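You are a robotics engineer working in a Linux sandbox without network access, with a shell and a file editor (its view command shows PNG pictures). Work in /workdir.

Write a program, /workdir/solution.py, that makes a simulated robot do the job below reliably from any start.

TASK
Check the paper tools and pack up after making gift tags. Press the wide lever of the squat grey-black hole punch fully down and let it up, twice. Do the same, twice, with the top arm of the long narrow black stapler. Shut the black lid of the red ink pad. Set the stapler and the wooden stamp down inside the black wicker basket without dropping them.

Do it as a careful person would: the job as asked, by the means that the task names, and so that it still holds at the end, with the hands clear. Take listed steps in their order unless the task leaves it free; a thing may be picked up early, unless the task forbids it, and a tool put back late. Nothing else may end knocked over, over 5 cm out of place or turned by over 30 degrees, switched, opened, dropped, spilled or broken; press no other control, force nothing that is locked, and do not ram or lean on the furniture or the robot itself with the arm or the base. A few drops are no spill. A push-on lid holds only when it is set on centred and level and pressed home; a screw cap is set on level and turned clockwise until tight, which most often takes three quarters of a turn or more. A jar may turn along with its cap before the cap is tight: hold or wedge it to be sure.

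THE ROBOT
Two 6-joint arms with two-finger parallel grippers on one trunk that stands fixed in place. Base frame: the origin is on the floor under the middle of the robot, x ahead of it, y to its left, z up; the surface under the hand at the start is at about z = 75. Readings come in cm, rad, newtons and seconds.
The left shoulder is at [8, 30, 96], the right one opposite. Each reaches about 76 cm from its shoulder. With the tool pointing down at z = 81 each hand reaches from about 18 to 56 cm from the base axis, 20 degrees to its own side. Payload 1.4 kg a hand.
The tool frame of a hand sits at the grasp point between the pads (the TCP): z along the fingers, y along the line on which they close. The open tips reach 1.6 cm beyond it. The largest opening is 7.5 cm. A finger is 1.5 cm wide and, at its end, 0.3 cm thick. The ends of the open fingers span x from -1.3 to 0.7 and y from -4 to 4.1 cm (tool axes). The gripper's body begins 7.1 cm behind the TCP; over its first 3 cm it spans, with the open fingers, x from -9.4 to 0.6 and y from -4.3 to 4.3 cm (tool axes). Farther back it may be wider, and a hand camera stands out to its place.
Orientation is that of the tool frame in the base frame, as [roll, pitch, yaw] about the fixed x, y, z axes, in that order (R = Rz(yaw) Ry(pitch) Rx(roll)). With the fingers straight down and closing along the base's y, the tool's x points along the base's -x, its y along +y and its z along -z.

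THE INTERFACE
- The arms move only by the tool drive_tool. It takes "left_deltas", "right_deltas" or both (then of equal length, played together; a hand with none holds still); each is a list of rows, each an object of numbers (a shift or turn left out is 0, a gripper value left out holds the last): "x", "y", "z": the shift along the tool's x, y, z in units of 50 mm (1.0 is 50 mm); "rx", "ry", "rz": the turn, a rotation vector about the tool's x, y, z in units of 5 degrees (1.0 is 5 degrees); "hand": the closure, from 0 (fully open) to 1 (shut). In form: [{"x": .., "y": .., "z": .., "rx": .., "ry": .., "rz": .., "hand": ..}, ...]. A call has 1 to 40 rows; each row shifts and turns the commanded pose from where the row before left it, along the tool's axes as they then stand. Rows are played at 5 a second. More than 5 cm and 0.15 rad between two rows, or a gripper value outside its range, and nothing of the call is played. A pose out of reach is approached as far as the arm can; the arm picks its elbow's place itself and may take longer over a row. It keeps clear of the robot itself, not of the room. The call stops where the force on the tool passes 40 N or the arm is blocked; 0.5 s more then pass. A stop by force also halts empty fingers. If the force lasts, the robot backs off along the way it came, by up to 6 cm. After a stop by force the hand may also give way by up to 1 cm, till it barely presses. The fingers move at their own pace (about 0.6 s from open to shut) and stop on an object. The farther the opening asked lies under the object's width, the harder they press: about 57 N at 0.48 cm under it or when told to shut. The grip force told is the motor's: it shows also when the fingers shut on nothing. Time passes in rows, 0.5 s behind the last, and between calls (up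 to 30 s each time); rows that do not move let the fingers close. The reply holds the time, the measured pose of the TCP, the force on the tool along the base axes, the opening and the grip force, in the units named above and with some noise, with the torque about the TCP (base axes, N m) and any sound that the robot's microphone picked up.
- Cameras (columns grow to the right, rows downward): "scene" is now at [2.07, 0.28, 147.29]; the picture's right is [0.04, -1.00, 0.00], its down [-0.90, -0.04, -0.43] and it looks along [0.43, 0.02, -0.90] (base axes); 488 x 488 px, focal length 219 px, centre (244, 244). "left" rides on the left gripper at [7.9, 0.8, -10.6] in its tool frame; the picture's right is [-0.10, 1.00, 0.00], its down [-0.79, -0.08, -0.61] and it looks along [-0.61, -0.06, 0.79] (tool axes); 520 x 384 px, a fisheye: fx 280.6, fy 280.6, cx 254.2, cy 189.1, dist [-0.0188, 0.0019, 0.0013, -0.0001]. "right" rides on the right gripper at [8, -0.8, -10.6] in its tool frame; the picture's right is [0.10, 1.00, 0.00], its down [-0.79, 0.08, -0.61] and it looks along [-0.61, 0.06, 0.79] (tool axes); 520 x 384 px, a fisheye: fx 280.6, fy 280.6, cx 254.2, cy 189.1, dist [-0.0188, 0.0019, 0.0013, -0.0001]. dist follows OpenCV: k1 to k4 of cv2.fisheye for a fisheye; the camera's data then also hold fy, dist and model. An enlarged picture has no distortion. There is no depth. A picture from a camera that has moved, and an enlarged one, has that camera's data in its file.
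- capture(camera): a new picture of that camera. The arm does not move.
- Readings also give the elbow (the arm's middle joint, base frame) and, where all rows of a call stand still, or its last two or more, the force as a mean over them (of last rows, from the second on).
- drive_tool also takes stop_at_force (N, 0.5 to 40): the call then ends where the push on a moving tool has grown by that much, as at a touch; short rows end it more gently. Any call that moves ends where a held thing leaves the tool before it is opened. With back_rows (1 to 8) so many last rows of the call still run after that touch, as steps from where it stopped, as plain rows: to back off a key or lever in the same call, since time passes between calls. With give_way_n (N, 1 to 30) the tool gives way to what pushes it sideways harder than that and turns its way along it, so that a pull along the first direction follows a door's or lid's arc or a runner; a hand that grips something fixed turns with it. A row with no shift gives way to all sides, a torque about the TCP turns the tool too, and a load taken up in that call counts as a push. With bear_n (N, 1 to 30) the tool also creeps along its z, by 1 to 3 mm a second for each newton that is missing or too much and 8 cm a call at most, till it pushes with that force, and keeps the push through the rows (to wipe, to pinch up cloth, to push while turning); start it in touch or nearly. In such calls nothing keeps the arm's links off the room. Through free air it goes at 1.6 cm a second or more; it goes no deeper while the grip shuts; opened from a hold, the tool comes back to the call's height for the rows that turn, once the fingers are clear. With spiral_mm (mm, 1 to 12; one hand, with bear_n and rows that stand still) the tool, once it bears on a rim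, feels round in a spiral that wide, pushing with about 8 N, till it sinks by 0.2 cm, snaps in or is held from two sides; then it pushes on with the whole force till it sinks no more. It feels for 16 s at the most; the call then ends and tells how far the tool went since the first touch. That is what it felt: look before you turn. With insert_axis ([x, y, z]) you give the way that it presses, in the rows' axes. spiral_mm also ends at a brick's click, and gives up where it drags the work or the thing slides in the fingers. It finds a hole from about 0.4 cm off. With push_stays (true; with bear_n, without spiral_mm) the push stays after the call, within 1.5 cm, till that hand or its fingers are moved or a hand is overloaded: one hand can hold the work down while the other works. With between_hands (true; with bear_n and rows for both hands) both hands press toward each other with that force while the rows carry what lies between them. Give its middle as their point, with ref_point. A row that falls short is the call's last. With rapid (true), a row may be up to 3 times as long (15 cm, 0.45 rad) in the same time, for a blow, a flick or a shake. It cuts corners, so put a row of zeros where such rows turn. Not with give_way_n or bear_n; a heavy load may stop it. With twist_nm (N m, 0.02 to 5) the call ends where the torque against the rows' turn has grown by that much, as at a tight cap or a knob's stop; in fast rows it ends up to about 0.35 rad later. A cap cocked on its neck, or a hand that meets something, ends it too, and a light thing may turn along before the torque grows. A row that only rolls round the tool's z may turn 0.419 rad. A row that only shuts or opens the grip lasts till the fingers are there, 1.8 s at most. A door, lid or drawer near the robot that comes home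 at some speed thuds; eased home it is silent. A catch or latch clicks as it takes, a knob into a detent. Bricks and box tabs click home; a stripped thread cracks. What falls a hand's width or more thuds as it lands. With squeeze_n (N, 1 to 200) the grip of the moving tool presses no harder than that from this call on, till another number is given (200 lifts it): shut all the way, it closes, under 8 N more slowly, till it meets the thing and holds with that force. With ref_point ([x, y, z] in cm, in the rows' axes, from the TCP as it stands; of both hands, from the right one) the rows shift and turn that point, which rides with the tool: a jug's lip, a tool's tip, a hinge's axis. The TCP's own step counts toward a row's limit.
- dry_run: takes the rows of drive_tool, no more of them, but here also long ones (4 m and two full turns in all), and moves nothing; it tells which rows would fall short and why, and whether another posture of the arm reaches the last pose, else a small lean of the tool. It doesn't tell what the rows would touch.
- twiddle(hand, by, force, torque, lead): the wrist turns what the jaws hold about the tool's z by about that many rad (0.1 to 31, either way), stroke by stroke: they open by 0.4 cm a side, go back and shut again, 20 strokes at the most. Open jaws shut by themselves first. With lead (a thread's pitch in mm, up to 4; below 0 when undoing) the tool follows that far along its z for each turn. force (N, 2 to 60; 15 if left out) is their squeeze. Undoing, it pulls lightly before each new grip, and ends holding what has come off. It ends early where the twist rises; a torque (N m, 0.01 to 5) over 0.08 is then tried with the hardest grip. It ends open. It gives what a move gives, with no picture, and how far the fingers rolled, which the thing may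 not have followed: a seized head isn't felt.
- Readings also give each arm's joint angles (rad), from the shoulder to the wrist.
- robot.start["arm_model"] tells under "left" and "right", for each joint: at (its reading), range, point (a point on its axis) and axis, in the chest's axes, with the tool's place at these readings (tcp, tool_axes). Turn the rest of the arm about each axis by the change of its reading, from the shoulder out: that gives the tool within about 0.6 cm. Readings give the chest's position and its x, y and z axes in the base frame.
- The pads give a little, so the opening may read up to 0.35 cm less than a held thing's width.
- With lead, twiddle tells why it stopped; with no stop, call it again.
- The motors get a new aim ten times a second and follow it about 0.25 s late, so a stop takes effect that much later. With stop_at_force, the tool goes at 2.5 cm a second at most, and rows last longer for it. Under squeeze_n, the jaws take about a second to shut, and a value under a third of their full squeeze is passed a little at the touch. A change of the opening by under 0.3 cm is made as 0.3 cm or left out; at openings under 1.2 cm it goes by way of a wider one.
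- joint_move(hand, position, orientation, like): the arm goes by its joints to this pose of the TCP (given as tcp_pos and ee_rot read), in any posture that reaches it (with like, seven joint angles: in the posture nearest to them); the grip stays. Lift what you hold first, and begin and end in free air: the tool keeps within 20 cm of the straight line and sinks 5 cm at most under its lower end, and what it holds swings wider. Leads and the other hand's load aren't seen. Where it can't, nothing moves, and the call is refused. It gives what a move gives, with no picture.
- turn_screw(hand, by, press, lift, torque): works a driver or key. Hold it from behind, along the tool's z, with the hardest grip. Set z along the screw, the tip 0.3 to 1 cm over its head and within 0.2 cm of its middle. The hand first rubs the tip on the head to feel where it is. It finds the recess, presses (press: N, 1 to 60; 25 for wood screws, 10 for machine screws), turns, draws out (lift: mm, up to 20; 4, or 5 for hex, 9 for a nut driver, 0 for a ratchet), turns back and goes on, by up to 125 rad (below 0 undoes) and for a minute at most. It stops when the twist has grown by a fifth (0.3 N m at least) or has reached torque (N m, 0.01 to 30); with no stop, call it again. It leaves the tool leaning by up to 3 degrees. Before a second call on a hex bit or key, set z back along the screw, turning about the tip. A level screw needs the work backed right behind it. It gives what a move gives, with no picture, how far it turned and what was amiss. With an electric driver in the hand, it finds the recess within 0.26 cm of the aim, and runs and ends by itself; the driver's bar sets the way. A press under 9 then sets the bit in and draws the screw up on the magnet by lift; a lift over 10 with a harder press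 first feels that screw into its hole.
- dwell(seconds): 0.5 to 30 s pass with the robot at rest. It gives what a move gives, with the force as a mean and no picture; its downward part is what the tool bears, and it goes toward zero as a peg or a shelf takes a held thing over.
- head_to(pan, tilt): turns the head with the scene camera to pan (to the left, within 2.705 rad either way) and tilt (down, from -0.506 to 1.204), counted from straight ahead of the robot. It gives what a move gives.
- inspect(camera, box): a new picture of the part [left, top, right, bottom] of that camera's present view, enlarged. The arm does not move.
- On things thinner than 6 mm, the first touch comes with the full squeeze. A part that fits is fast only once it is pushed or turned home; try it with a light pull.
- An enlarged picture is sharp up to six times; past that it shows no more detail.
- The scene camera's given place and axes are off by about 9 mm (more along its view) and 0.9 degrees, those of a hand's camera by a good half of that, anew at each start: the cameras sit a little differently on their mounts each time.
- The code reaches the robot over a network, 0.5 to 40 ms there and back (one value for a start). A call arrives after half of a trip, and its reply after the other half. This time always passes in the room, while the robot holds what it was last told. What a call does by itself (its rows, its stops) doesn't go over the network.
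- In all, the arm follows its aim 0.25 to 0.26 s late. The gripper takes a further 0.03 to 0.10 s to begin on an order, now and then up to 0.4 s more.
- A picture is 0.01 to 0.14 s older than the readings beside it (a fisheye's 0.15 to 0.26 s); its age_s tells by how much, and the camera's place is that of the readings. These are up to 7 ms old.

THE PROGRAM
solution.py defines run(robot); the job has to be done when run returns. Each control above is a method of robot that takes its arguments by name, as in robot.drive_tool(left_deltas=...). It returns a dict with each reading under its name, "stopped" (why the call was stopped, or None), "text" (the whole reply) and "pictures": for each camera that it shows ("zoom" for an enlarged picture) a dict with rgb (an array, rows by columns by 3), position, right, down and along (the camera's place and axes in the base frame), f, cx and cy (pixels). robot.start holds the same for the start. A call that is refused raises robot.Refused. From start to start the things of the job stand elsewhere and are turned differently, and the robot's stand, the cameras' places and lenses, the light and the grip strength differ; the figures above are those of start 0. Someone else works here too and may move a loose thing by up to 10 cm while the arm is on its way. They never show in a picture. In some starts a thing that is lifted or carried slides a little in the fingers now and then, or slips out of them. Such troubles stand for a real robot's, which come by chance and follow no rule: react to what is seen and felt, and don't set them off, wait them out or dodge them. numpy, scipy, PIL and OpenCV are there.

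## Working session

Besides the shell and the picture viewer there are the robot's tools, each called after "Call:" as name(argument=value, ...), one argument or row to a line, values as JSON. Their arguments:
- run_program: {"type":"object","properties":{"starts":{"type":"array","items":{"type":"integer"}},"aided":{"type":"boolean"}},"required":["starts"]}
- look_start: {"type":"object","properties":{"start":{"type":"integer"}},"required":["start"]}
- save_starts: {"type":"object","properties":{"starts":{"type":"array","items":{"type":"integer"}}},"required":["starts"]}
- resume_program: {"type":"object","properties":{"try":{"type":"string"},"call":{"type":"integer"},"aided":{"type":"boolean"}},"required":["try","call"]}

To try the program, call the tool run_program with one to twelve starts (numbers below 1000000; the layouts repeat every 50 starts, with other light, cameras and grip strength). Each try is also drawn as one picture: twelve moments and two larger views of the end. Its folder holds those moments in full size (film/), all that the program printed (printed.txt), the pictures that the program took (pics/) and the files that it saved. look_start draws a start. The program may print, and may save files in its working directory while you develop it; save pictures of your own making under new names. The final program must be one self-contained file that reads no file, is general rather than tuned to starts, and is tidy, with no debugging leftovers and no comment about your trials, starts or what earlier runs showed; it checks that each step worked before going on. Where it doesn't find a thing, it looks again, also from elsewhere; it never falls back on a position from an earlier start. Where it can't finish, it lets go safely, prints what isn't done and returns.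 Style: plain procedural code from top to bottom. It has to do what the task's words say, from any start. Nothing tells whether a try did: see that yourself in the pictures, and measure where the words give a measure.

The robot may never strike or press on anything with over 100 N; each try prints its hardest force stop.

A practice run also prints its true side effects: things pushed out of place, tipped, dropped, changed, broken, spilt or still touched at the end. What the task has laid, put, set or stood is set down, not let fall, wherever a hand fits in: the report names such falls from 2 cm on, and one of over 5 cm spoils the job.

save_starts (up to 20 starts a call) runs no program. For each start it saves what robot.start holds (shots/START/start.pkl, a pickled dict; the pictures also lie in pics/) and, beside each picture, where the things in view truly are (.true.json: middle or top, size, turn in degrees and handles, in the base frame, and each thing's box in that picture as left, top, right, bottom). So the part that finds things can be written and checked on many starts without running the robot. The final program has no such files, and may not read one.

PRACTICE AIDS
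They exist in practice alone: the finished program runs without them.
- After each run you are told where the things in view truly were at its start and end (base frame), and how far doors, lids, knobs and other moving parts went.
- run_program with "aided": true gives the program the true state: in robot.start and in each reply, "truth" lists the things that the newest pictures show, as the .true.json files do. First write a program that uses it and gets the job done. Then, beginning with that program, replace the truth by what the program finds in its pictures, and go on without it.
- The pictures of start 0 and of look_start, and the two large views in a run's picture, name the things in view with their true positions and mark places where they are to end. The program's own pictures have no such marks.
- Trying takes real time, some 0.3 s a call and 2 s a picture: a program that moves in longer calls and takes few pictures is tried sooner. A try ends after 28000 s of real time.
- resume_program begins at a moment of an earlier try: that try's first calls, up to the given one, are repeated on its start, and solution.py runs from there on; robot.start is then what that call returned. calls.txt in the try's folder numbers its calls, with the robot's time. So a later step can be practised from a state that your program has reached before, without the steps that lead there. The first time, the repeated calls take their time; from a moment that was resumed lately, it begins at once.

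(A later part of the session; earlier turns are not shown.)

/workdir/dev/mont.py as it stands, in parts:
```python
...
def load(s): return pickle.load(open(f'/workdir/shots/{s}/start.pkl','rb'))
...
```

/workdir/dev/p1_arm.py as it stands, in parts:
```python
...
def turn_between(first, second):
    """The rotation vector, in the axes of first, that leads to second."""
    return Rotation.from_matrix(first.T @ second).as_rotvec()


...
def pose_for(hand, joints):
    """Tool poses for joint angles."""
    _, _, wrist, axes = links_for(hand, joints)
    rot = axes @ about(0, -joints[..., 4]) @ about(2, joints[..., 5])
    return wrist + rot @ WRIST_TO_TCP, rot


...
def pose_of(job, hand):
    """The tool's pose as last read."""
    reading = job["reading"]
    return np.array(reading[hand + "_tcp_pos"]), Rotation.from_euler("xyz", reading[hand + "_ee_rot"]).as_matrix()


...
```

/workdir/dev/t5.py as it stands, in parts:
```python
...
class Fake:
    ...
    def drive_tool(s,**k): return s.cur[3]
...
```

```bash
cd /workdir; cat dev/p4_job.py
```

```text
# ---------------------------------------------------------------- getting about

def travel(job, hand, goal, ignoring=None):
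    """Take the tool to a pose, round or over what is in the way. False if it was stopped."""
    return follow(job, hand, plan_route(job, hand, goal, all_but(job, ignoring))[1])


def rise(job, hand, height):
    return follow(job, hand, zip(*raised(hand, *job["aim"][hand], np.linspace(0, height, 6)[1:])), pace=1.5)


def resting_pose(hand):
    """High up and to the side, out of the head's view of the table."""
    side = 1 if hand == "left" else -1
    return np.array([29.0, side * 49.0, TABLE + 26]), attitude(side * np.radians(40), np.radians(12), 0.0)


def withdraw(job):
    for hand in HANDS:
        for _ in range(3):
            if np.linalg.norm(pose_of(job, hand)[0] - resting_pose(hand)[0]) < 4:
                break
            if not travel(job, hand, resting_pose(hand)):
                rise(job, hand, 5)


def aim_head(job, pan, tilt):
    job["reading"] = job["robot"].head_to(pan=pan, tilt=tilt)
    job["head_picture"] = job["robot"].capture(camera="scene")["pictures"]["scene"]


def get_ready(job):
    """Lift both hands clear of everything, swing them aside, and find the table."""
    for hand in HANDS:
        pos, rot = resting_pose(hand)
        rise(job, hand, max(pos[2] - job["aim"][hand][0][2], 0.1))
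        follow(job, hand, zip(*swing(hand, job["aim"][hand], (pos, rot))))
        set_opening(job, hand, WIDE_OPEN)
        hand_view(job, hand)
    aim_head(job, *HEAD_POSES[0])
    map_table(job)


def survey(job, *needed):
    """Take the hands out of the way and look over the table, with the head turned other ways
    if a needed thing doesn't show. True if all of them were found."""
    withdraw(job)
    for head_pose in HEAD_POSES[1:] + HEAD_POSES[:1]:
        map_clutter(job, locate(job, [name for name in SHAPES if name not in job["packed"]]))
        if all(name in job["things"] for name in needed):
            return True
        aim_head(job, *head_pose)
    return False


def approach(job, name, planner):
    """Plan the work on a thing, bring the better placed hand close, and plan again from what
    its camera sees. Gives the plan, or None if the thing isn't there or can't be reached."""
    plan = min((planner(job, hand, name) for hand in HANDS), key=lambda plan: plan["cost"])
    for looks_left in (2, 1, 0):
        if plan["cost"] >= OUT_OF_QUESTION:
            return None
        hand, expected, look_rot = plan["hand"], job["things"][name], plan["rot"]
        set_opening(job, hand, WIDE_OPEN)
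        if not travel(job, hand, plan_look(job, hand, expected, look_rot)):
            return None
        seen = sight_from_hand(job, hand, expected)
        if seen is None:
            return None
        miss = np.linalg.norm(middle_of(seen) - middle_of(expected))
        if looks_left == 2 and look_rot[2, 2] < -0.9 and (miss < 2 or not job["head_misses"]):
            align_head(job, expected, seen)
        job["things"][name] = seen
        plan = planner(job, hand, name)
        if plan["cost"] < OUT_OF_QUESTION and (
                not looks_left or miss < 1.5 and np.linalg.norm(turn_between(look_rot, plan["rot"])) < 0.45):
            return plan
    return None


# ---------------------------------------------------------------- the levers and the lid

def press_once(job, plan):
    """Press a lever, harder step by step, past its knock at the end stop or until it sinks no
    further, and let it up. True if it went right down."""
    hand, rot = plan["hand"], plan["rot"]
    top, bottom = plan["top"] - rot @ FINGERTIP, plan["bottom"] - rot @ FINGERTIP
    settle(job, hand, top + 1.5 * UP)
    lag = (job["aim"][hand][0] - pose_of(job, hand)[0]) * [0.5, 0.5, 0]
    follow(job, hand, [(top + lag, rot)], pace=0.5)
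    heights, knocked = [np.inf], False
    for force in (12, 19, 24, 28, 32, 36, 40, 44):
        ran = follow(job, hand, [pushing_aim(hand, bottom + lag, rot, force)], pace=0.5)
        heights.append(tip_height(job, hand) - plan["bottom"][2])
        at_end = knocked or not ran or force > 30 and heights[-2] - heights[-1] < 0.12
        knocked = knocked or heard(job, "thud")
        if at_end or heights[-1] < -1.7:
            break
    follow(job, hand, [(bottom + lag, rot)] * ran + [(top + lag + 2.5 * UP, rot)], pace=0.6)
    return min(heights) > -1.7 and (knocked or at_end and min(heights) < -0.3)


def work_lever(job, name):
    """Press a lever fully down and let it up, twice."""
    presses = 0
    for _ in range(5):
        plan = survey(job, name) and approach(job, name, plan_press)
        if plan:
            hand, rot = plan["hand"], plan["rot"]
            set_opening(job, hand, 0.0)
            if travel(job, hand, (plan["top"] - rot @ FINGERTIP + 2 * UP, rot)):
                while presses < 2 and press_once(job, plan):
                    presses += 1
        if presses == 2:
            return True
    return False


def sweep_lid(job, plan):
    """Draw the lid down with the shut fingers and press it home."""
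    hand, sweep = plan["hand"], plan["sweep"]
    set_opening(job, hand, 0.0)
    pos, rot = sweep[0]
    if not travel(job, hand, (pos + 4 * UP, rot)):
        return
    settle(job, hand, pos + 4 * UP, 0.3)
    lag = (job["aim"][hand][0] - pose_of(job, hand)[0]) * [0.5, 0.5, 0.5]
    if follow(job, hand, [(pos + lag, rot) for pos, rot in sweep], pace=0.6):
        pos, rot = sweep[-1]
        follow(job, hand, [pushing_aim(hand, pos + lag, rot, 18)], pace=0.5)
        follow(job, hand, [(pos + lag, rot)], pace=0.6)
    rise(job, hand, 4)
    job["things"][PAD] = with_lid(job["things"][PAD], 0.0)


def shut_lid(job, name):
    swept = False
    for _ in range(5):
        if survey(job, name):
            pad = job["things"][name] = inspected(job, job["things"][name], all_but(job, name))[1]
            if swept and pad["lid"] < 0.1:
                return True
            plan = approach(job, name, plan_lid)
            if plan:
                sweep_lid(job, plan)
                swept = True
    return False


# ---------------------------------------------------------------- packing

def holding(job, plan):
    return abs(opening_of(job, plan["hand"]) - plan["width"]) < 0.9


def let_go(job, hand):
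    """Open the fingers a little and take them up and away."""
    set_opening(job, hand, min(opening_of(job, hand) + 2.4, WIDE_OPEN))
    job["load"][hand] = NO_LOAD
    pos, rot = job["aim"][hand]
    follow(job, hand, [(pos - 1.5 * rot[:, 2] + 2.5 * UP, rot)], pace=0.8)


def pick_up(job, name, plan):
    """Grip the thing and lift it a little. Gives the thing as it stood and the grasp as made, or None."""
    hand, pos, rot = plan["hand"], plan["pos"], plan["rot"]
    set_opening(job, hand, plan["opening"])
    ready = pos - 3.5 * rot[:, 2] + 1.0 * UP
    if not travel(job, hand, (ready, rot)):
        return None
    settle(job, hand, ready)
    lag = job["aim"][hand][0] - pose_of(job, hand)[0]
    if follow(job, hand, [(pos + 0.6 * lag, rot)], pace=0.7):
        settle(job, hand, pos)
        drive(job, hand, [{"hand": 1.0}, {"z": 0.0}, {"z": 0.0}], squeeze_n=SQUEEZE[name])
        if holding(job, plan):
            grasp = dict(plan, pos=pose_of(job, hand)[0], rot=pose_of(job, hand)[1])
            job["load"][hand] = load_of(job["things"][name], grasp["pos"], grasp["rot"])
            if follow(job, hand, [(job["aim"][hand][0] + 3.5 * UP, rot)], pace=0.7) and holding(job, plan):
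                return job["things"].pop(name), grasp
    let_go(job, hand)
    return None


def set_down(job, plan, placing):
    """Lower the held thing in small steps until the hand no longer follows. True if it is still held then."""
    hand, pos, rot = plan["hand"], placing["pos"], placing["rot"]
    settle(job, hand, pos + 3 * UP, 0.3)
    heights = []
    for step in (2.2,) + (0.8,) * 8:
        ran = follow(job, hand, [(job["aim"][hand][0] - step * UP, rot)], pace=0.4)
        heights.append(pose_of(job, hand)[0][2] - pos[2])
        pushing = pose_of(job, hand)[0][2] - job["aim"][hand][0][2]
        if not ran or pushing > 3 or len(heights) > 2 and pushing > 1.5 and heights[-2] - heights[-1] < 0.25:
            break
    follow(job, hand, [(job["aim"][hand][0] + 0.7 * pushing * UP, rot)], pace=0.5)
    return holding(job, plan)


def carry(job, name, plan):
    """Move the thing as planned. Afterwards the hand is empty."""
    hand, lifted = plan["hand"], pick_up(job, name, plan)
    if not lifted:
        return
    thing, grasp = lifted
    to_basket = plan["to_basket"]
    placing = plan_into_basket(job, thing, grasp) if to_basket else plan_onto_table(job, thing, grasp, 2)[0]
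    if to_basket:
        over = raised(hand, placing["pos"], placing["rot"], np.array([BASKET_HEIGHT + 4]))
        travel(job, hand, (over[0][0], over[1][0]))
        locate(job, [BASKET])
        placing = plan_into_basket(job, thing, grasp)
    if holding(job, plan) and travel(job, hand, (placing["pos"] + 3 * UP, placing["rot"])) and set_down(job, plan, placing):
        if to_basket:
            note_packed(job, placing["thing"])
        else:
            job["things"][name] = placing["thing"]
    let_go(job, hand)


def pack(job, name):
    for _ in range(7):
        plan = survey(job, name, BASKET) and approach(job, name, plan_carry)
        if plan:
            carry(job, name, plan)
        if name in job["packed"]:
            return True
    return False


# ---------------------------------------------------------------- the job

HEAD_POSES = [(0.15, 0.95), (0.4, 0.9), (-0.2, 1.0)]
SQUEEZE = {STAPLER: 200, STAMP: 200}


def run(robot):
    job = {"robot": robot, "reading": robot.start, "things": {}, "packed": {},
           "load": {hand: NO_LOAD for hand in HANDS}, "mount": {hand: (0.2, np.zeros(3)) for hand in HANDS},
           "head_error": np.zeros(3), "head_misses": []}
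    job["aim"] = {hand: pose_of(job, hand) for hand in HANDS}
    steps = [("press the hole punch twice", work_lever, PUNCH), ("press the stapler twice", work_lever, STAPLER),
             ("shut the ink pad", shut_lid, PAD), ("set the stapler in the basket", pack, STAPLER),
             ("set the stamp in the basket", pack, STAMP)]
    get_ready(job)
    while steps and steps[0][1](job, steps[0][2]):
        steps.pop(0)
    withdraw(job)
    print("Not done: " + "; ".join(step[0] for step in steps) if steps else "All done.")
```

```bash
cd /workdir; sed -n 135,255p dev/p2_see.py
```

```text
def pixels_per_cm(view, point):
    return view["f"] / np.linalg.norm(point - view["position"], axis=-1)


def corrected(view, error, pivot):
    """The view with its camera turned by error[3:] about the pivot and shifted by error[:3]."""
    spin = turn(error[3:])
    return dict(view, position=pivot + spin @ (view["position"] - pivot) + error[:3],
                right=spin @ view["right"], down=spin @ view["down"], along=spin @ view["along"])


def colour_maps(rgb):
    """How much each pixel is yellow cloth, wood, red ink, dark, or anything solid but wood."""
    image = cv2.GaussianBlur(rgb.astype(np.float32), (0, 0), 0.7)
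    red, green, blue = np.moveaxis(image, -1, 0)
    hue = np.degrees(np.arctan2(1.732 * (green - blue), 2 * red - green - blue))
    bright = image.max(2)
    chroma = bright - image.min(2)
    saturation = chroma / (bright + 8)
    plain_cloth = (hue > 40) & (hue < 70) & (saturation > 0.5) & (bright > 90)
    hue -= np.median(hue[plain_cloth]) if plain_cloth.sum() > 500 else 49
    yellow = np.minimum(red, green) - blue
    yellow_near = cv2.dilate(yellow, np.ones((5, 5), np.uint8))
    cloth = np.minimum.reduce([ramp(yellow / np.maximum(yellow_near, 1), 0.3, 0.7), ramp(saturation, 0.38, 0.5),
                               ramp(hue, -12, -6), ramp(hue, 26, 18), ramp(yellow, 18, 38)])
    wood = np.minimum.reduce([ramp(hue, -6, -12), ramp(hue, -28, -23), ramp(chroma, 28, 45),
                              ramp(saturation, 0.24, 0.32)])
    solid = np.clip(1 - cloth - wood, 0, 1) * ramp(image.min(2), 200, 170)
    return {"cloth": cloth, "wood": wood, "solid": solid,
            "dark": ramp(bright / np.percentile(bright, 90), 0.7, 0.45) * (1 - cloth),
            "red": ramp(hue, -36, -41) * ramp(hue, -75, -65) * ramp(chroma, 40, 60),
            "weave": cv2.morphologyEx(solid, cv2.MORPH_CLOSE, np.ones((7, 7), np.uint8))}


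def silhouette(view, parts, margin):
    """A mask of what convex parts cover in the picture, grown by the margin in cm."""
    mask = np.zeros(view["rgb"].shape[:2], np.uint8)
    for part in parts:
        if ((part - view["position"]) @ view["along"]).min() > 1:
            hull = cv2.convexHull(np.clip(project(view, part), -3000, 3000).round().astype(np.int32))
            cv2.fillConvexPoly(mask, hull, 1)
            cv2.polylines(mask, [hull], True, 1, int(2 * margin * pixels_per_cm(view, part.mean(0))) + 1)
    return mask > 0


def own_hand_mask(view, pos, rot, width):
    """Where a hand's camera sees its own gripper, or nothing at all."""
    body = [grid([x, x - 3.3], [y, y + 3.7], [-6, -9]) for x in (0.6, -2.7, -6) for y in (-7.4, -3.7, 0, 3.7)]
    heels = [grid([0.7, -6], [side * (width / 2 + 0.4), side * (width / 2 + 2.9)], [-4.6, -6]) for side in (1, -1)]
    mask = silhouette(view, [part @ rot.T + pos for part in finger_shape(width) + body + heels], 0.3)
    rows, columns = np.indices(mask.shape)
    return mask | (np.hypot(columns - view["cx"], rows - view["cy"]) > 0.97 * view["f"])


def robot_mask(job, view):
    """Where the arms stand in a picture from the head."""
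    mask = np.zeros(view["rgb"].shape[:2], np.uint8)
    for hand in HANDS:
        pos, rot = pose_of(job, hand)
        balls = np.vstack([hand_points(opening_of(job, hand)), job["load"][hand]])
        centres, radii = arm_points(hand, pos[None], rot[None], balls)
        upper_arm = np.linspace(SWING_AXIS[hand], links_for(hand, joints_for(hand, pos, rot))[0], 8)
        for centre, radius in zip(np.vstack([centres[0], upper_arm]), np.r_[radii, [5.0] * 8]):
            depth = (centre - view["position"]) @ view["along"]
            if depth > 5:
                place = np.clip(project(view, centre), -5000, 5000).astype(int).tolist()
                cv2.circle(mask, place, int((radius + 1.8) * view["f"] / depth), 1, -1)
    return mask > 0


def head_view(job, points, margin):
    """An enlarged picture from the head that holds the points, with a margin in cm."""
    whole = job["head_picture"]
    places = project(whole, points)
    half = np.ptp(places, axis=0).max() / 2 + margin * pixels_per_cm(whole, points.mean(0))
    middle = (places.min(0) + places.max(0)) / 2
    size = np.array(whole["rgb"].shape[1::-1])
    box = np.r_[np.clip(middle - half, 0, size - 12), np.clip(middle + half, 12, size)].astype(int).tolist()
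    view = job["robot"].inspect(camera="scene", box=box)["pictures"]["zoom"]
    view = dict(view, position=view["position"] + job["head_error"])
    return dict(view, hidden=robot_mask(job, view), **colour_maps(view["rgb"]))


# ---------------------------------------------------------------- fitting shapes to pictures

def outline(thing, eye, count):
    """Points on the thing's outline as seen from the eye, with their outward directions."""
    parts = parts_of(thing)
    sight = middle_of(thing) - eye
    distance = np.linalg.norm(sight)
    across = unit(np.cross(sight, [0.01, 1, 0.02]))
    axes = np.array([across, np.cross(sight / distance, across), sight / distance ** 2])
    flat = [(part - eye) @ axes.T for part in parts]
    flat = [corners[:, :2] / np.maximum(corners[:, 2:], 0.05) for corners in flat]
    hulls = [cv2.convexHull(corners.astype(np.float32), returnPoints=False)[:, 0] for corners in flat]
    step = cv2.arcLength(cv2.convexHull(np.vstack(flat).astype(np.float32)), True) / count
    points, normals = [], []
    for index, (part, corners, hull) in enumerate(zip(parts, flat, hulls)):
        sides = corners[np.roll(hull, -1)] - corners[hull]
        run = np.r_[0, np.cumsum(np.linalg.norm(sides, axis=1))]
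        along = np.arange(step / 2, run[-1], step)
        side = np.searchsorted(run, along, "right") - 1
        share = ((along - run[side]) / np.diff(run)[side])[:, None]
        normal = unit(sides[side][:, ::-1] * [1, -1])
        beside = corners[hull[side]] + share * sides[side] + 0.25 * normal
        free = np.ones(len(along), bool)
        for other in range(len(parts)):
            if other != index:
                rim = flat[other][hulls[other]]
                edge, offset = np.roll(rim, -1, 0) - rim, beside[:, None] - rim
                free &= (edge[:, 0] * offset[..., 1] - edge[:, 1] * offset[..., 0] < 0).any(1)
        points.append((part[hull[side]] * (1 - share) + part[np.roll(hull, -1)[side]] * share)[free])
        normals.append(normal[free] @ axes[:2])
    return np.vstack(points), np.vstack(normals)


def colour_of(view, thing):
    """The maps in which the thing stands out, with NaN wherever the view is blocked."""
    return [np.where(view["hidden"], np.nan, view[colour]).astype(np.float32) for colour in thing["colours"]]
```

```bash
cd /workdir; cat runs/013_start14/log.txt | cut -c1-220; ls runs/013_start14
```

```text
17 mount {left: ((0.42),[0.5,-0.1,-1]),right: ((0.49),[0.3,0.4,-0.2])}
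17   insp asket[0.9,-0.1]-1 0.57 
17   insp k pad[0.4,0.1]0 0.88 100
17   insp punch[1.3,0.1]-0 0.75 
17   insp punch[31.7,-21.5]-38 0.32 
17   insp punch[37.6,20.8]-127 0.28 
17   insp apler[0.7,0]0 0.95 
17   insp stamp[0.5,-0.1]-0 0.93 
17 locate 20 asket[0.9,-0.1]-1 k pad[0.4,0.1]0 punch[1.3,0.1]-0 apler[0.7,0]0 stamp[0.5,-0.1]-0
30 sight 24 right punch[0.2,-0.2]2 z 0.2 0.92 mount 0.49
30 plan 24 hole punch (right,(0.1),8,)
42   SND 32 thud
51 press True 5.4 [5.69/12N/10.8,5.05/18N/16.0,4.98/23N/16.0] up -0.0 -0.0
58   SND 40 thud
67 press True 5.4 [5.70/12N/11.0,5.07/18N/16.0,5.00/23N/16.0] up -0.0 -0.0
74   insp asket[-0.2,-0.3]-1 0.54 
74   insp asket[-0.3,-0.3]-1 0.56 
74 locate 46 asket[-0.3,-0.3]-1 k pad[-0.7,-0.1]1 punch[-0.3,0.1]-0 apler[-0.3,-0]0 stamp[-0.3,-0.1]-5
86 sight 50 right apler[0,-0]1 z -0.1 0.97 mount 0.49
86 plan 50 stapler (right,(2.1),22,)
103   STOP 59 stopped in row 6 (right hand): the arm was blocked (hand on something outside); the commanded pose is now the measured one
107 press True 4.13 [4.89/15N/5.2,4.25/20N/8.3,3.81/24N/9.0,5.73/6N/0.5] up -0.0 -0.0
115   SND 65 thud
118   STOP 66 stopped in row 6 (right hand): the arm was blocked (hand on something outside); the commanded pose is now the measured one
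121 press True 4.13 [4.23/19N/8.2,3.80/26N/9.0,5.75/9N/0.5] up -0.0 -0.0
131   insp asket[-0.1,-0.3]-0 0.54 
131   insp asket[-0.1,-0.3]-1 0.56 
131 locate 72 asket[-0.1,-0.3]-1 k pad[-0.5,-0.2]2 punch[-0.1,0.1]-0 apler[-0.1,-0]0 stamp[-0.2,-0.1]-4
131   insp k pad[-0.5,-0.1]-0 0.88 100
142 sight 77 right k pad[0.1,0.2]-0 z -0.4 0.6 mount 0.49
142 plan 77 ink pad (right,(4.9),45,)
153   MOVED ink pad [62,-19,75.7] -90.0 -> [55.9,-19,75.7] -98.0 tilt 0 call 83
161   MOVED ink pad [55.9,-19,75.7] -98.0 -> [48.8,-17.9,75.7] -105.0 tilt 0 call 84
161   MOVED hole punch [47,-15,76.9] 90.0 -> [41.1,-12.3,76.9] 75.0 tilt 0 call 84
161   STOP 84 stopped in row 22 (right hand): the arm was blocked (hand on something outside); the commanded pose is now the measured one
170 lid 86 158.1 None
177   insp asket[-0.1,-0.3]-0 0.55 
177   insp asket[-0.1,-0.3]-0 0.56 
177   insp k pad[7.5,-2.2]180 0.74 
177   insp k pad[0,-0]-0 0.63 106
177   insp k pad[37.8,13.3]-154 0.37 10
177   insp k pad[36.6,20.3]23 0.47 
177   insp k pad[6.7,-1.9]180 0.96 10
177   insp punch[2.3,-0.9]-1 0.53 
177   insp punch[-0.2,-0.1]-0 0.94 
177 locate 97 asket[-0.1,-0.3]-0 k pad[6.7,-1.9]180 punch[-0.2,-0.1]-0 apler[-0.1,-0]0 stamp[-0.2,-0.1]-4
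177   insp k pad[6.7,-1.9]180 0.95 10
196 sight 103 right k pad[5.5,-1.3]-178 z -0.4 0.8 mount 0.49
196 plan 103 ink pad (right,(1.6),0,)
216 lid 112 180.0 None
225   insp asket[-0.2,-0.3]-0 0.56 
225   insp asket[-0.2,-0.3]-1 0.56 
225   insp k pad[5.6,-1.6]180 0.71 
225   insp k pad[-0.7,0.1]-0 0.71 94
225   insp k pad[37.6,13.3]-154 0.37 10
225   insp k pad[36.3,20.4]-155 0.49 16
225   insp k pad[5.4,-1.5]-0 0.71 
225   insp k pad[38.6,24.7]-78 0.48 
225   insp k pad[36.3,20.4]-155 0.45 16
225 locate 123 asket[-0.2,-0.3]-0 k pad[5.4,-1.5]-0 punch[-0.2,0]-1 apler[-0.3,0]0 stamp[-0.4,-0.1]-4
225   insp k pad[5.3,-1.5]-0 0.71 
225   insp asket[-0.2,-0.3]-0 0.56 
225   insp asket[-0.3,-0.3]-0 0.56 
225 locate 127 asket[-0.2,-0.3]-0 k pad[5.3,-1.4]-1 punch[-0.1,-0]-1 apler[-0.3,0]0 stamp[-0.4,-0.1]-4
249 sight 132 left apler[0.1,-0.2]3 z 0.3 0.97 mount 0.48
249 plan 132 stapler (left,(6.1),15,True)
261 pick 139 stapler True w 3.43 [50.6,-1.9,79.7] 1
261   ROUTE 139 left 179.4
262   insp asket[-0.2,-0.5]-0 0.92 
262 locate 142 asket[-0.2,-0.5]-0
278    lower [1.1/5.8/-1N/1.9,1.5/5.4/-0N/1.5,1.7/4.8/-0N/0.8,1.8/4.1/-0N/0.2,2.3/3.8/2N/-0.1,3.1/3.8/4N/0.0,1.1/4.0/-2N/0.1]
278 down 154 True cost 1.7 dz [-4.5,-27.8,-0.1] F [-6,3,-2] w 3.43 apler[3.9,26.9]-58 [75.1,78.8] 3 -0.0
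285   insp asket[-0.2,-0.5]-0 0.91 
285   insp stamp[-0.2,-0.2]-4 0.0 
285   insp stamp[7.6,-62.9]88LYING 0.34 
285 locate 163 asket[-0.2,-0.5]-0 k pad[5.5,-1.4]-1 punch[0,-0]-1 None
288   insp asket[-0.4,-0.3]-0 0.91 
288 locate 167 asket[-0.4,-0.3]-0 k pad[5.4,-1.1]-1 punch[-0.1,0.2]-1 None
291   insp asket[-0.1,-0.8]-0 0.91 
291 locate 171 asket[-0.1,-0.8]-0 k pad[5.6,-1.9]-0 punch[0.1,-0.4]-0 None
296   insp asket[-0.2,-0.5]-0 0.9 
296   insp stamp[7.6,-62.9]88LYING 0.34 
296 locate 179 asket[-0.2,-0.5]-0 k pad[5.5,-1.3]-0 punch[0,-0]-1 None
299   insp asket[-0.4,-0.3]-0 0.91 
299 locate 183 asket[-0.4,-0.3]-0 k pad[5.4,-1.2]-1 punch[-0.1,0.2]-1 None
302   insp asket[-0.1,-0.7]-0 0.91 
302 locate 187 asket[-0.1,-0.7]-0 k pad[5.6,-1.8]0 punch[0.1,-0.4]-1 None
307   insp asket[-0.2,-0.5]-0 0.91 
307   insp stamp[7.6,-62.9]89LYING 0.34 
307 locate 195 asket[-0.2,-0.5]-0 k pad[5.5,-1.3]-0 punch[0,-0]-0 None
310   insp asket[-0.4,-0.3]-0 0.92 
310 locate 199 asket[-0.4,-0.3]-0 k pad[5.4,-1.2]-1 punch[-0.1,0.2]-0 None
312   insp asket[-0.1,-0.7]-0 0.91 
312 locate 203 asket[-0.1,-0.7]-0 k pad[5.6,-1.8]0 punch[0.1,-0.4]-1 None
318   insp asket[-0.2,-0.5]-0 0.9 
318   insp stamp[7.6,-62.9]89LYING 0.34 
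318 locate 211 asket[-0.2,-0.5]-0 k pad[5.5,-1.4]-1 punch[0,-0]-0 None
320   insp asket[-0.4,-0.3]-0 0.91 
320 locate 215 asket[-0.4,-0.3]-0 k pad[5.4,-1.1]-1 punch[-0.1,0.2]-1 None
323   insp asket[-0.1,-0.7]-0 0.9 
323 locate 219 asket[-0.1,-0.7]-0 k pad[5.6,-1.8]-0 punch[0.1,-0.4]-1 None
328   insp asket[-0.2,-0.5]-0 0.91 
328   insp stamp[7.5,-62.8]89LYING 0.34 
328 locate 227 asket[-0.2,-0.5]-0 k pad[5.5,-1.3]-1 punch[0.1,-0]-1 None
331   insp asket[-0.4,-0.3]-0 0.91 
331 locate 231 asket[-0.4,-0.3]-0 k pad[5.4,-1.2]-1 punch[-0.1,0.2]-0 None
333   insp asket[-0.1,-0.7]-0 0.91 
333 locate 235 asket[-0.1,-0.7]-0 k pad[5.6,-1.8]-0 punch[0.1,-0.4]-1 None
339   insp asket[-0.2,-0.5]-0 0.9 
339   insp stamp[7.6,-62.9]89LYING 0.34 
339 locate 243 asket[-0.2,-0.5]-0 k pad[5.5,-1.3]-0 punch[0,-0]-0 None
341   insp asket[-0.4,-0.3]-0 0.9 
341 locate 247 asket[-0.4,-0.3]-0 k pad[5.4,-1.2]-1 punch[-0.1,0.2]-0 None
344   insp asket[-0.1,-0.7]-0 0.91 
344 locate 251 asket[-0.1,-0.7]-0 k pad[5.6,-1.7]0 punch[0.1,-0.4]-1 None
349   insp asket[-0.2,-0.5]-0 0.91 
349   insp stamp[7.6,-62.9]88LYING 0.33 
349 locate 259 asket[-0.2,-0.5]-0 k pad[5.5,-1.4]-1 punch[0,-0]-0 None
352   insp asket[-0.4,-0.3]-0 0.92 
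352 locate 263 asket[-0.4,-0.3]-0 k pad[5.4,-1.1]-1 punch[-0.1,0.2]-0 None
354   insp asket[-0.1,-0.8]-0 0.91 
354 locate 267 asket[-0.1,-0.8]-0 k pad[5.6,-1.8]-0 punch[0.1,-0.4]-1 None
360 end calls 272 wall 402
calls.txt
film
film.png
log.txt
pics
printed.txt
s024.pkl
s050.pkl
s077.pkl
s103.pkl
s132.pkl
solution.py
v020_head.jpg
v024_hand.jpg
v046_head.jpg
v050_hand.jpg
v072_head.jpg
v077_hand.jpg
v097_head.jpg
v103_hand.jpg
v123_head.jpg
v127_head.jpg
v132_hand.jpg
v142_head.jpg
v163_head.jpg
v167_head.jpg
v171_head.jpg
v179_head.jpg
v183_head.jpg
v187_head.jpg
v195_head.jpg
v199_head.jpg
v203_head.jpg
v211_head.jpg
v215_head.jpg
v219_head.jpg
v227_head.jpg
v231_head.jpg
v235_head.jpg
v243_head.jpg
v247_head.jpg
v251_head.jpg
v259_head.jpg
v263_head.jpg
v267_head.jpg
```

```bash
cd /workdir; sed -n '76,88p;130,160p' runs/013_start14/calls.txt | cut -c1-260; ls runs/013_start14/pics | head -50 | tr '\n' ' '; ls runs/013_start14/film
```

```text
76 142.4 s drive_tool
77 142.4 s capture
78 144.6 s drive_tool
79 149.8 s drive_tool
80 151.2 s drive_tool
81 152.3 s drive_tool
82 153.4 s drive_tool
83 161.0 s drive_tool
84 166.4 s drive_tool
85 168.3 s drive_tool
86 170.1 s drive_tool
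87 177.2 s drive_tool
88 177.3 s inspect
130 248.6 s drive_tool
131 249.3 s drive_tool
132 249.4 s capture
133 251.2 s drive_tool
134 253.4 s drive_tool
135 255.6 s drive_tool
136 256.5 s drive_tool
137 257.4 s drive_tool
138 258.8 s drive_tool
139 260.7 s drive_tool
140 261.8 s drive_tool
141 261.8 s inspect
142 261.9 s inspect
143 262.9 s drive_tool
144 264.6 s drive_tool
145 266.2 s drive_tool
146 267.5 s drive_tool
147 268.8 s drive_tool
148 270.8 s drive_tool
149 271.9 s drive_tool
150 273.0 s drive_tool
151 274.2 s drive_tool
152 275.3 s drive_tool
153 276.4 s drive_tool
154 278.2 s drive_tool
155 279.3 s drive_tool
156 281.1 s drive_tool
157 283.1 s drive_tool
158 284.1 s drive_tool
159 285.1 s drive_tool
160 285.1 s inspect
000_left.json 000_left.png 000_right.json 000_right.png 000_scene.json 000_scene.png 006_left.json 006_left.png 012_right.json 012_right.png 014_scene.json 014_scene.png 015_zoom.json 015_zoom.png 016_zoom.json 016_zoom.png 017_zoom.json 017_zoom.png 018_zoom.json 018_zoom.png 019_zoom.json 019_zoom.png 020_zoom.json 020_zoom.png 021_zoom.json 021_zoom.png 022_zoom.json 022_zoom.png 028_right.json 028_right.png 054_zoom.json 054_zoom.png 055_zoom.json 055_zoom.png 056_zoom.json 056_zoom.png 061_right.json 061_right.png 087_zoom.json 087_zoom.png 088_zoom.json 088_zoom.png 089_zoom.json 089_zoom.png 090_zoom.json 090_zoom.png 095_right.json 095_right.png 109_zoom.json 109_zoom.png 00_0s.png
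01_35s.png
02_67s.png
03_111s.png
04_150s.png
05_225s.png
06_279s.png
07_304s.png
08_320s.png
09_341s.png
10_352s.png
11_360s.png
```

View /workdir/runs/013_start14/v077_hand.jpg

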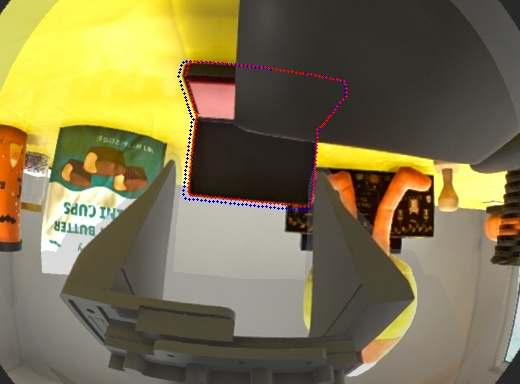

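View /workdir/runs/013_start14/film/04_150s.png

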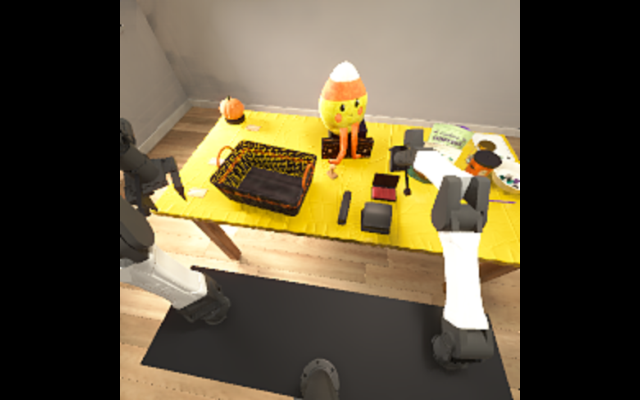

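```bash
cd /workdir; grep -hE "ink pad|lid |sight.*k pad" runs/01[0-3]_start*/log.txt | grep -E "sight|plan|lid |MOVED" | cut -c1-150 | paste - - - | cut -c1-220; echo; grep -E "pick|down|lower|ROUTE|STOP|MOVED|sight|plan" runs/013_start12/log.txt | tail -22 | cut -c1-220
```

```text
  146 sight 78 right k pad[-0.2, 0.2]0 [0.84, 0.78] mount 0.42 [-1.1, -0.3, 0.4]	  146 plan 78 ink pad ('right', np.float64(1.7), 25, '')	  170 lid 87 -0.0 None
137 sight 80 right k pad[-0.2,0.2]-3 [0.91,0.83] mount 0.55 [0.2,0.3,0]	137 plan 80 ink pad (right,(2.5),35,)	159 lid 87 -0.0 None
152 sight 78 right k pad[0.3,0.6]-0 [0.68,0.93] mount 0.52 [1.1,-0.4,-0.8]	152 plan 78 ink pad (right,(5.5),50,)	178 lid 84 -0.0 None
189 sight 92 right k pad[-0,0.1]0 [0.75,0.88] mount 0.42 [-0.2,0.3,-0.9]	189 plan 92 ink pad (right,(3.1),40,)	215 lid 100 -0.0 None
152 sight 91 right k pad[0.1,0.6]0 [0.64,0.88] mount 0.47 [-0.6,0.1,-0.4]	152 plan 91 ink pad (right,(8.1),50,)	177 lid 98 -0.0 None
184 plan 106 ink pad None	184 plan 113 ink pad None	184 plan 120 ink pad None
184 plan 127 ink pad None	142 sight 73 right k pad[-0.1,0.3]1 [0.7,0.93] mount 0.48 [-0,-0.1,-0.2]	142 plan 73 ink pad (right,(4.9),45,)
168 lid 81 -0.0 None	130 sight 75 right k pad[-0.1,0.3]1 [0.63,0.91] mount 0.5 [0.2,-0.2,-1.7]	130 plan 75 ink pad (right,(4.6),45,)
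157 lid 83 -0.0 None	149 sight 76 right k pad[0.1,0.3]-0 [0.74,0.95] mount 0.5 [-0,0.1,0.3]	149 plan 76 ink pad (right,(5.0),45,)
176 lid 84 -0.0 None	139 sight 73 right k pad[-0.1,0.2]-4 z 0.1 0.93 mount 0.5	139 plan 73 ink pad (right,(2.9),35,)
162 lid 80 -0.0 None	142 sight 77 right k pad[0.1,0.2]-0 z -0.4 0.6 mount 0.49	142 plan 77 ink pad (right,(4.9),45,)
153   MOVED ink pad [62,-19,75.7] -90.0 -> [55.9,-19,75.7] -98.0 tilt 0 call 83	161   MOVED ink pad [55.9,-19,75.7] -98.0 -> [48.8,-17.9,75.7] -105.0 tilt 0 call 84	170 lid 86 158.1 None
196 sight 103 right k pad[5.5,-1.3]-178 z -0.4 0.8 mount 0.49	196 plan 103 ink pad (right,(1.6),0,)	216 lid 112 180.0 None
144 sight 83 right k pad[0,0.5]0 z 1.1 0.82 mount 0.47	144 plan 83 ink pad (right,(3.8),45,)	170 lid 91 -0.0 None
158 sight 82 right k pad[-0.1,-0]-0 z 0.2 0.77 mount 0.42	158 plan 82 ink pad (right,(3.1),40,)	185 lid 91 -0.0 None
154 sight 85 right k pad[-0.1,-0.2]3 z -0.1 0.93 mount 0.46	154 plan 85 ink pad (right,(1.0),20,)	177 lid 93 -0.0 None
137 sight 77 right k pad[0.1,0.5]0 z 1.6 0.79 mount 0.4	140 sight 81 right k pad[0.2,0.4]-0 z 1.7 0.57 mount 0.4	140 plan 81 ink pad (right,(2.9),35,)
164 lid 89 -0.0 None	132 sight 77 right k pad[0,0.2]1 z 0.0 0.69 mount 0.49	132 plan 77 ink pad (right,(4.5),45,)
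157 lid 84 -0.0 None	144 sight 82 right k pad[0.1,-0.1]1 z -0.1 0.69 mount 0.49	144 plan 82 ink pad (right,(5.0),45,)
169 lid 89 -0.0 None		

30 sight 22 right punch[0,-0]-5 z 0.1 0.93 mount 0.5
30 plan 22 hole punch (right,(0.1),8,)
83 sight 47 left apler[0,0.1]-6 z 0.3 0.97 mount 0.42
83 plan 47 stapler (left,(0.3),8,)
139 sight 73 right k pad[-0.1,0.2]-4 z 0.1 0.93 mount 0.5
139 plan 73 ink pad (right,(2.9),35,)
187 sight 91 left apler[-0.3,0]-6 z 0.3 0.95 mount 0.43
187 plan 91 stapler (left,(2.0),20,True)
199 pick 98 stapler True w 3.46 [44.7,5.6,77.6] 2
219    lower [-0.5/6.6/-2N/3.3,-0.2/4.6/-1N/1.4,-0.2/3.9/-1N/0.7,0.5/3.7/3N/0.6,1.2/3.6/5N/0.6,2.0/3.6/7N/0.6,0.7/3.7/4N/0.6]
219 down 112 True cost 1.6 dz [0.4,0,0] F [4,0,4] w 3.46 apler[-0.3,-0.3]-6 [75.6,78.9] 1 -0.0
253 sight 122 left stamp[0.1,-0.1]-4 z 0.6 0.84 mount 0.52
253 plan 122 stamp (left,(8.2),24,True)
265 pick 128 stamp True w 2.65 [61.4,10.7,80.6] 2
265   ROUTE 128 left 177.1
280    lower [-0.6/8.1/0N/1.7,-0.0/7.8/0N/1.5,0.1/7.2/1N/0.8,0.1/6.4/2N/0.0,0.9/6.4/2N/0.0,1.7/6.3/4N/0.0,0.5/6.4/1N/0.0]
280 down 141 True cost 3.9 dz [13.6,-23.6,0] F [-5,2,1] w 2.65 stamp[-13.3,23.3]40 [75,82.5] 3 -0.0
```

```bash
cd /workdir; cat > solution.py <<'E'
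def run(robot):
    print(robot.start.get("stopped"))
    print(robot.start["text"][:1500])
E
```

```text
(no output)
```

Call:
resume_program(
  try="013_start12",
  call=129,
  aided=true,
)

```text
start 12: the program ran to its end; ended at 265 s after 0 calls; force stops 0; side effects: stamp is still touched; picture: runs/014_start12/film.png
truly, at the start (base frame, cm): hole punch lever middle [43.0, -10.0, 80.8], turned to -0.0 degrees (shut 0.0, open 16.0); stapler arm middle [45.6, 4.9, 79.1], turned to -0.0 degrees (shut 0.0, open 9.0); ink pad lid middle [61.9, -14.0, 79.4], turned to 100.0 degrees (shut 0.0, open 180.0); stapler middle [45.6, 5.0, 76.6], turned -104.0 degrees; boo basket middle [55.0, 30.0, 84.6], turned 0.0 degrees; boo stamp middle [62.0, 10.4, 78.6], turned 133.0 degrees; hole punch middle [42.0, -10.0, 76.9], turned 90.0 degrees; ink pad middle [57.0, -14.0, 75.7], turned -90.0 degrees; pouch of peanut butter cups middle [70.5, -32.5, 84.7], turned -112.0 degrees; tumbler lid middle [68.5, -51.5, 92.0], turned -80.0 degrees; halloween tumbler middle [68.5, -51.5, 83.6], turned -80.0 degrees; straw middle [60.8, -60.0, 75.4], turned -87.0 degrees; wooden gift tag middle [45.0, 70.0, 75.2], turned -90.0 degrees
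truly, at the end (base frame, cm): hole punch lever middle [43.0, -10.0, 80.8], turned to -0.0 degrees (shut 0.0, open 16.0); stapler arm middle [58.9, 30.3, 79.7], turned to -0.0 degrees (shut 0.0, open 9.0); ink pad lid middle [56.9, -14.0, 76.7], turned to -0.0 degrees (shut 0.0, open 180.0); stapler middle [59.1, 30.3, 77.2], turned -164.0 degrees; boo basket middle [55.0, 30.0, 84.6], turned 0.0 degrees; boo stamp middle [61.9, 10.4, 81.9], turned 134.0 degrees; black bath bomb box middle [79.8, 5.2, 80.4], turned -79.0 degrees; ink pad middle [56.9, -14.0, 75.7], turned -90.0 degrees; bath bomb box flap middle [82.3, -7.2, 80.3], turned to 0.0 degrees (shut 0.0, open 150.0); candy corn plush toy middle [80.3, 9.2, 89.4]; navy box lid middle [90.6, 6.6, 86.2], turned -78.0 degrees; navy gift box middle [90.6, 6.6, 81.6], turned -78.0 degrees; hole punch middle [42.0, -10.0, 76.9], turned 90.0 degrees; tumbler lid middle [68.5, -51.5, 92.0], turned -80.0 degrees; straw middle [60.8, -60.0, 75.4], turned -87.0 degrees; halloween tumbler middle [68.5, -51.5, 83.6], turned -80.0 degrees
truly, parts that move: hole punch lever turns from 0 (shut) to 16 (open) degrees: -0 at the start, -0 to 16 on the way, -0 at the end; stapler arm turns from 0 (shut) to 9 (open) degrees: -0 at the start, -0 to 9 on the way, -0 at the end; ink pad lid turns from 0 (shut) to 180 (open) degrees: 100 at the start, -0 to 100 on the way, -0 at the end; bath bomb box flap turns from 0 (shut) to 150 (open) degrees: 0 at the start, 0 to 0 on the way, 0 at the end
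None
t: 265.4
left_tcp_pos: [62.74, 10.6, 86.06]
left_ee_rot: [2.749, -0.238, 1.329]
left_ft_force: [-3.1, 0.7, 0.9]
left_ft_torque: [-0.01, -0.09, -0.04]
left_gripper_width: 2.65
left_gripper_force: 60.4
left_joint angles: [0.483, 1.34, 0.0, 0.276, 1.182, 1.878, -1.431]
left_elbow: [30.48, 17.08, 102.01]
left hand out of reach, approached as far as the arm can: row 1 (row 1: the arm can't take that pose from this posture; short by 0.8 cm and 0.0 rad)
right_tcp_pos: [29.16, -49.11, 100.66]
right_ee_rot: [-3.14, 0.201, 2.438]
right_ft_force: [0.5, -0.5, -0.3]
right_ft_torque: [-0.02, 0.03, -0.02]
right_gripper_width: 0.0
right_gripper_force: 46.3
right_joint angles: [-0.689, 0.093, 0.0, 1.606, 1.241, 1.576, 0.014]
right_elbow: [9.41, -32.79, 122.3]
left joints allow a turn about the tool's z of: [0.524, 0.0]
chest position: [-0.02, -0.01, 96.0]
chest axes: [[1.0, 0.0, 0.0], [0.0, 1.0, 0.0], [0.0, 0.0, 1.0]]
head pan, tilt: [0.152, 0.948]
```

```bash
cd /workdir
python3 - <<'E'
import pickle
s=pickle.load(open('shots/0/start.pkl','rb'))
for j in s['arm_model']['left']['joints'] if isinstance(s['arm_model']['left'],dict) and 'joints' in s['arm_model']['left'] else s['arm_model']['left'].items(): print(j)
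E
cat dev/p1_arm.py > solution.py; cat >> solution.py <<'E'
import re
def rpy(rot): return Rotation.from_matrix(rot).as_euler('xyz').tolist()
def row(p0,r0,p1,r1):
    return dict(zip(("x","y","z","rx","ry","rz"),(np.r_[r0.T@(p1-p0),np.degrees(turn_between(r0,r1))]/5).tolist()))
def run(robot):
    h='left'; job={'robot':robot,'reading':robot.start}
    q0=np.array([0.0,1.0,0.8,0.9,0.1,0.2])
    p0,r0=pose_for(h,q0); print('start',p0.round(1))
    job['reading']=robot.joint_move(hand=h,position=p0.tolist(),orientation=rpy(r0),like=robot.start['left_joint angles'])
    print([l for l in job['reading']['text'].split('\n') if 'left' in l])
    # elbow sweep
    for base in ([0,1.0,0.8,0.9,0.1,0.2],[-0.5,1.3,0.5,1.1,0.3,-1.2]):
      for e in (0.40,0.34,0.30,0.27,0.25):
        q=np.array(base); q[2]=e; p,r=pose_for(h,q)
        t=robot.dry_run(left_deltas=[row(p0,r0,p,r)])['text']; print(e,t[:160].replace('\n','|'))
    for j,vals in ((3,(1.5,1.55,1.6)),(4,(1.5,1.55,1.6,-1.55)),(5,(2.05,2.1,-2.05,-2.1))):
      for v in vals:
        q=q0.copy(); q[j]=v; p,r=pose_for(h,q)
        t=robot.dry_run(left_deltas=[row(p0,r0,p,r)])['text']; print(j,v,t[:130].replace('\n','|'))
    # fall short for real, then come back
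    job['aim']={h:(p0,r0)}; m0=pose_of(job,h)[0]
    rows=[row(p0,r0,p0+[1,0,0],r0)]*10
    o=robot.drive_tool(left_deltas=rows); job['reading']=o
    print(o['stopped'],[l for l in o['text'].split('\n') if 'reach' in l or 'command' in l],pose_of(job,h)[0]-m0,o['left_joint angles'],[k for k in o])
    o=robot.drive_tool(left_deltas=[row(p0,r0,p0-[1,0,0],r0)]*10); job['reading']=o
    print(o['stopped'],[l for l in o['text'].split('\n') if 'reach' in l or 'command' in l],pose_of(job,h)[0]-m0,turn_between(r0,pose_of(job,h)[1]))
E
```

```text
('at', [-0.00524, 0.46548, 0.0, 1.627, 1.04964, 1.56207, -0.00384])
('range', [[-2.58309, 3.01942], [-1.53589, 2.05949], [0.0, 0.0], [0.03491, 3.05433], [-1.53589, 1.53589], [0.03491, 3.10669], [-2.05949, 2.05949]])
('point', [[6.0, 30.0, -4.09], [8.0, 30.01, 0.0], [8.0, 30.01, 0.0], [19.85, 30.07, 23.59], [44.08, 30.2, 16.58], [48.02, 30.22, 9.18], [44.07, 30.17, 5.65]])
('axis', [[0.0, 0.0, -1.0], [-0.0053, 1.0, 0.0], [0.0, 0.0, 0.0], [-0.0053, 1.0, 0.0], [-0.0053, 1.0, 0.0], [1.0, 0.0053, -0.0005], [0.0005, 0.0087, 1.0]])
('slides', [False, False, False, False, False, False, False])
('tcp', [39.67, 30.05, -7.44])
('tool_axes', [[-1.0, -0.0014, 0.0005], [-0.0014, 1.0, -0.0087], [-0.0005, -0.0087, -1.0]])
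```

Call:
run_program(
  starts=[0],
  aided=true,
)

```text
start 0: the program ran to its end; ended at 6 s after 24 calls; force stops 0; side effects: none; picture: runs/015_start0/film.png
truly, at the start (base frame, cm): hole punch lever middle [38.0, -20.0, 80.8], turned to -0.0 degrees (shut 0.0, open 16.0); stapler arm middle [48.2, -5.5, 79.1], turned to -0.0 degrees (shut 0.0, open 9.0); ink pad lid middle [56.9, -24.0, 79.4], turned to 100.0 degrees (shut 0.0, open 180.0); stapler middle [48.2, -5.6, 76.6], turned 90.0 degrees; boo basket middle [50.0, 20.0, 84.6], turned 0.0 degrees; boo stamp middle [56.4, -4.0, 78.6], turned -75.0 degrees; hole punch middle [37.0, -20.0, 76.9], turned 90.0 degrees; ink pad middle [52.0, -24.0, 75.7], turned -90.0 degrees; pouch of peanut butter cups middle [65.5, -42.5, 84.7], turned -112.0 degrees; wooden gift tag middle [40.0, 60.0, 75.2], turned -90.0 degrees; wooden gift tag middle [60.0, 60.0, 75.2], turned -90.0 degrees; tumbler lid middle [63.5, -61.5, 92.0], turned -80.0 degrees; halloween tumbler middle [63.5, -61.5, 83.6], turned -80.0 degrees; bath bomb box flap middle [77.3, -17.2, 80.3], turned to 0.0 degrees (shut 0.0, open 150.0); black bath bomb box middle [74.8, -4.8, 80.4], turned -79.0 degrees; straw middle [55.8, -70.0, 75.4], turned -87.0 degrees
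truly, at the end (base frame, cm): hole punch lever middle [38.0, -20.0, 80.8], turned to -0.0 degrees (shut 0.0, open 16.0); stapler arm middle [48.2, -5.5, 79.1], turned to -0.0 degrees (shut 0.0, open 9.0); ink pad lid middle [56.9, -24.0, 79.4], turned to 100.0 degrees (shut 0.0, open 180.0); stapler middle [48.2, -5.6, 76.6], turned 90.0 degrees; boo basket middle [50.0, 20.0, 84.6], turned 0.0 degrees; boo stamp middle [56.4, -4.0, 78.6], turned -75.0 degrees; hole punch middle [37.0, -20.0, 76.9], turned 90.0 degrees; ink pad middle [52.0, -24.0, 75.7], turned -90.0 degrees; pouch of peanut butter cups middle [65.5, -42.5, 84.7], turned -112.0 degrees; wooden gift tag middle [60.0, 60.0, 75.2], turned -90.0 degrees; wooden gift tag middle [40.0, 60.0, 75.2], turned -90.0 degrees; tumbler lid middle [63.5, -61.5, 92.0], turned -80.0 degrees; halloween tumbler middle [63.5, -61.5, 83.6], turned -80.0 degrees; black bath bomb box middle [74.8, -4.8, 80.4], turned -79.0 degrees; straw middle [55.8, -70.0, 75.4], turned -87.0 degrees
truly, parts that move: hole punch lever turns from 0 (shut) to 16 (open) degrees: -0 at the start, -0 to -0 on the way, -0 at the end; stapler arm turns from 0 (shut) to 9 (open) degrees: -0 at the start, -0 to -0 on the way, -0 at the end; ink pad lid turns from 0 (shut) to 180 (open) degrees: 100 at the start, 100 to 100 on the way, 100 at the end; bath bomb box flap turns from 0 (shut) to 150 (open) degrees: 0 at the start, 0 to 0 on the way, 0 at the end
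start [61.7 32.5 87.1]
['left_tcp_pos: [61.51, 32.55, 87.51]', 'left_ee_rot: [2.962, 0.412, 2.936]', 'left_ft_force: [-12.8, 0.4, -1.5]', 'left_ft_torque: [-0.07, -0.03, 0.03]', 'left_gripper_width: 7.5', 'left_gripper_force: 0.0', 'left_joint angles: [-0.003, 0.99, 0.0, 0.803, 0.911, 1.663, -0.192]', 'left_elbow: [30.09, 30.08, 110.5]']
0.4 every row is in reach
0.34 every row is in reach
0.3 every row is in reach
0.27 every row is in reach
0.25 every row is in reach
0.4 every row is in reach
0.34 every row is in reach
0.3 every row is in reach
0.27 every row is in reach
0.25 every row is in reach
3 1.5 every row is in reach
3 1.55 every row is in reach
3 1.6 left hand would fall short: row 1 (row 1: joint 4 at its end (1 is at the shoulder); short by 0.9 cm and 0.052 rad; no clear postu
4 1.5 every row is in reach
4 1.55 every row is in reach
4 1.6 left hand would fall short: row 1 (row 1: joint 5 at its end (1 is at the shoulder); short by 0.7 cm and 0.07 rad; no clear postur
4 -1.55 every row is in reach
5 2.05 every row is in reach
5 2.1 every row is in reach
5 -2.05 every row is in reach
5 -2.1 every row is in reach
None ["left hand out of reach, approached as far as the arm can: row 3 (row 3: the arm can't take that pose from this posture; short by 1.0 cm and 0.0 rad)"] [ 1.97  0.04 -0.8 ] [-0.003, 1.269, 0.0, 0.286, 1.164, 1.663, -0.197] ['stopped', 'text', 't', 'left_tcp_pos', 'left_ee_rot', 'left_ft_force', 'left_ft_torque', 'left_gripper_width', 'left_gripper_force', 'left_joint angles', 'left_elbow', 'left hand out of reach, approached as far as the arm can', 'right_tcp_pos', 'right_ee_rot', 'right_ft_force', 'right_ft_torque', 'right_gripper_width', 'right_gripper_force', 'right_joint angles', 'right_elbow', "left joints allow a turn about the tool's z of",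 'chest position', 'chest axes', 'head pan, tilt', 'truth', 'pictures']
None [] [-7.77  0.02 -0.85] [ 0.0084627   0.01233063 -0.0032021 ]
```

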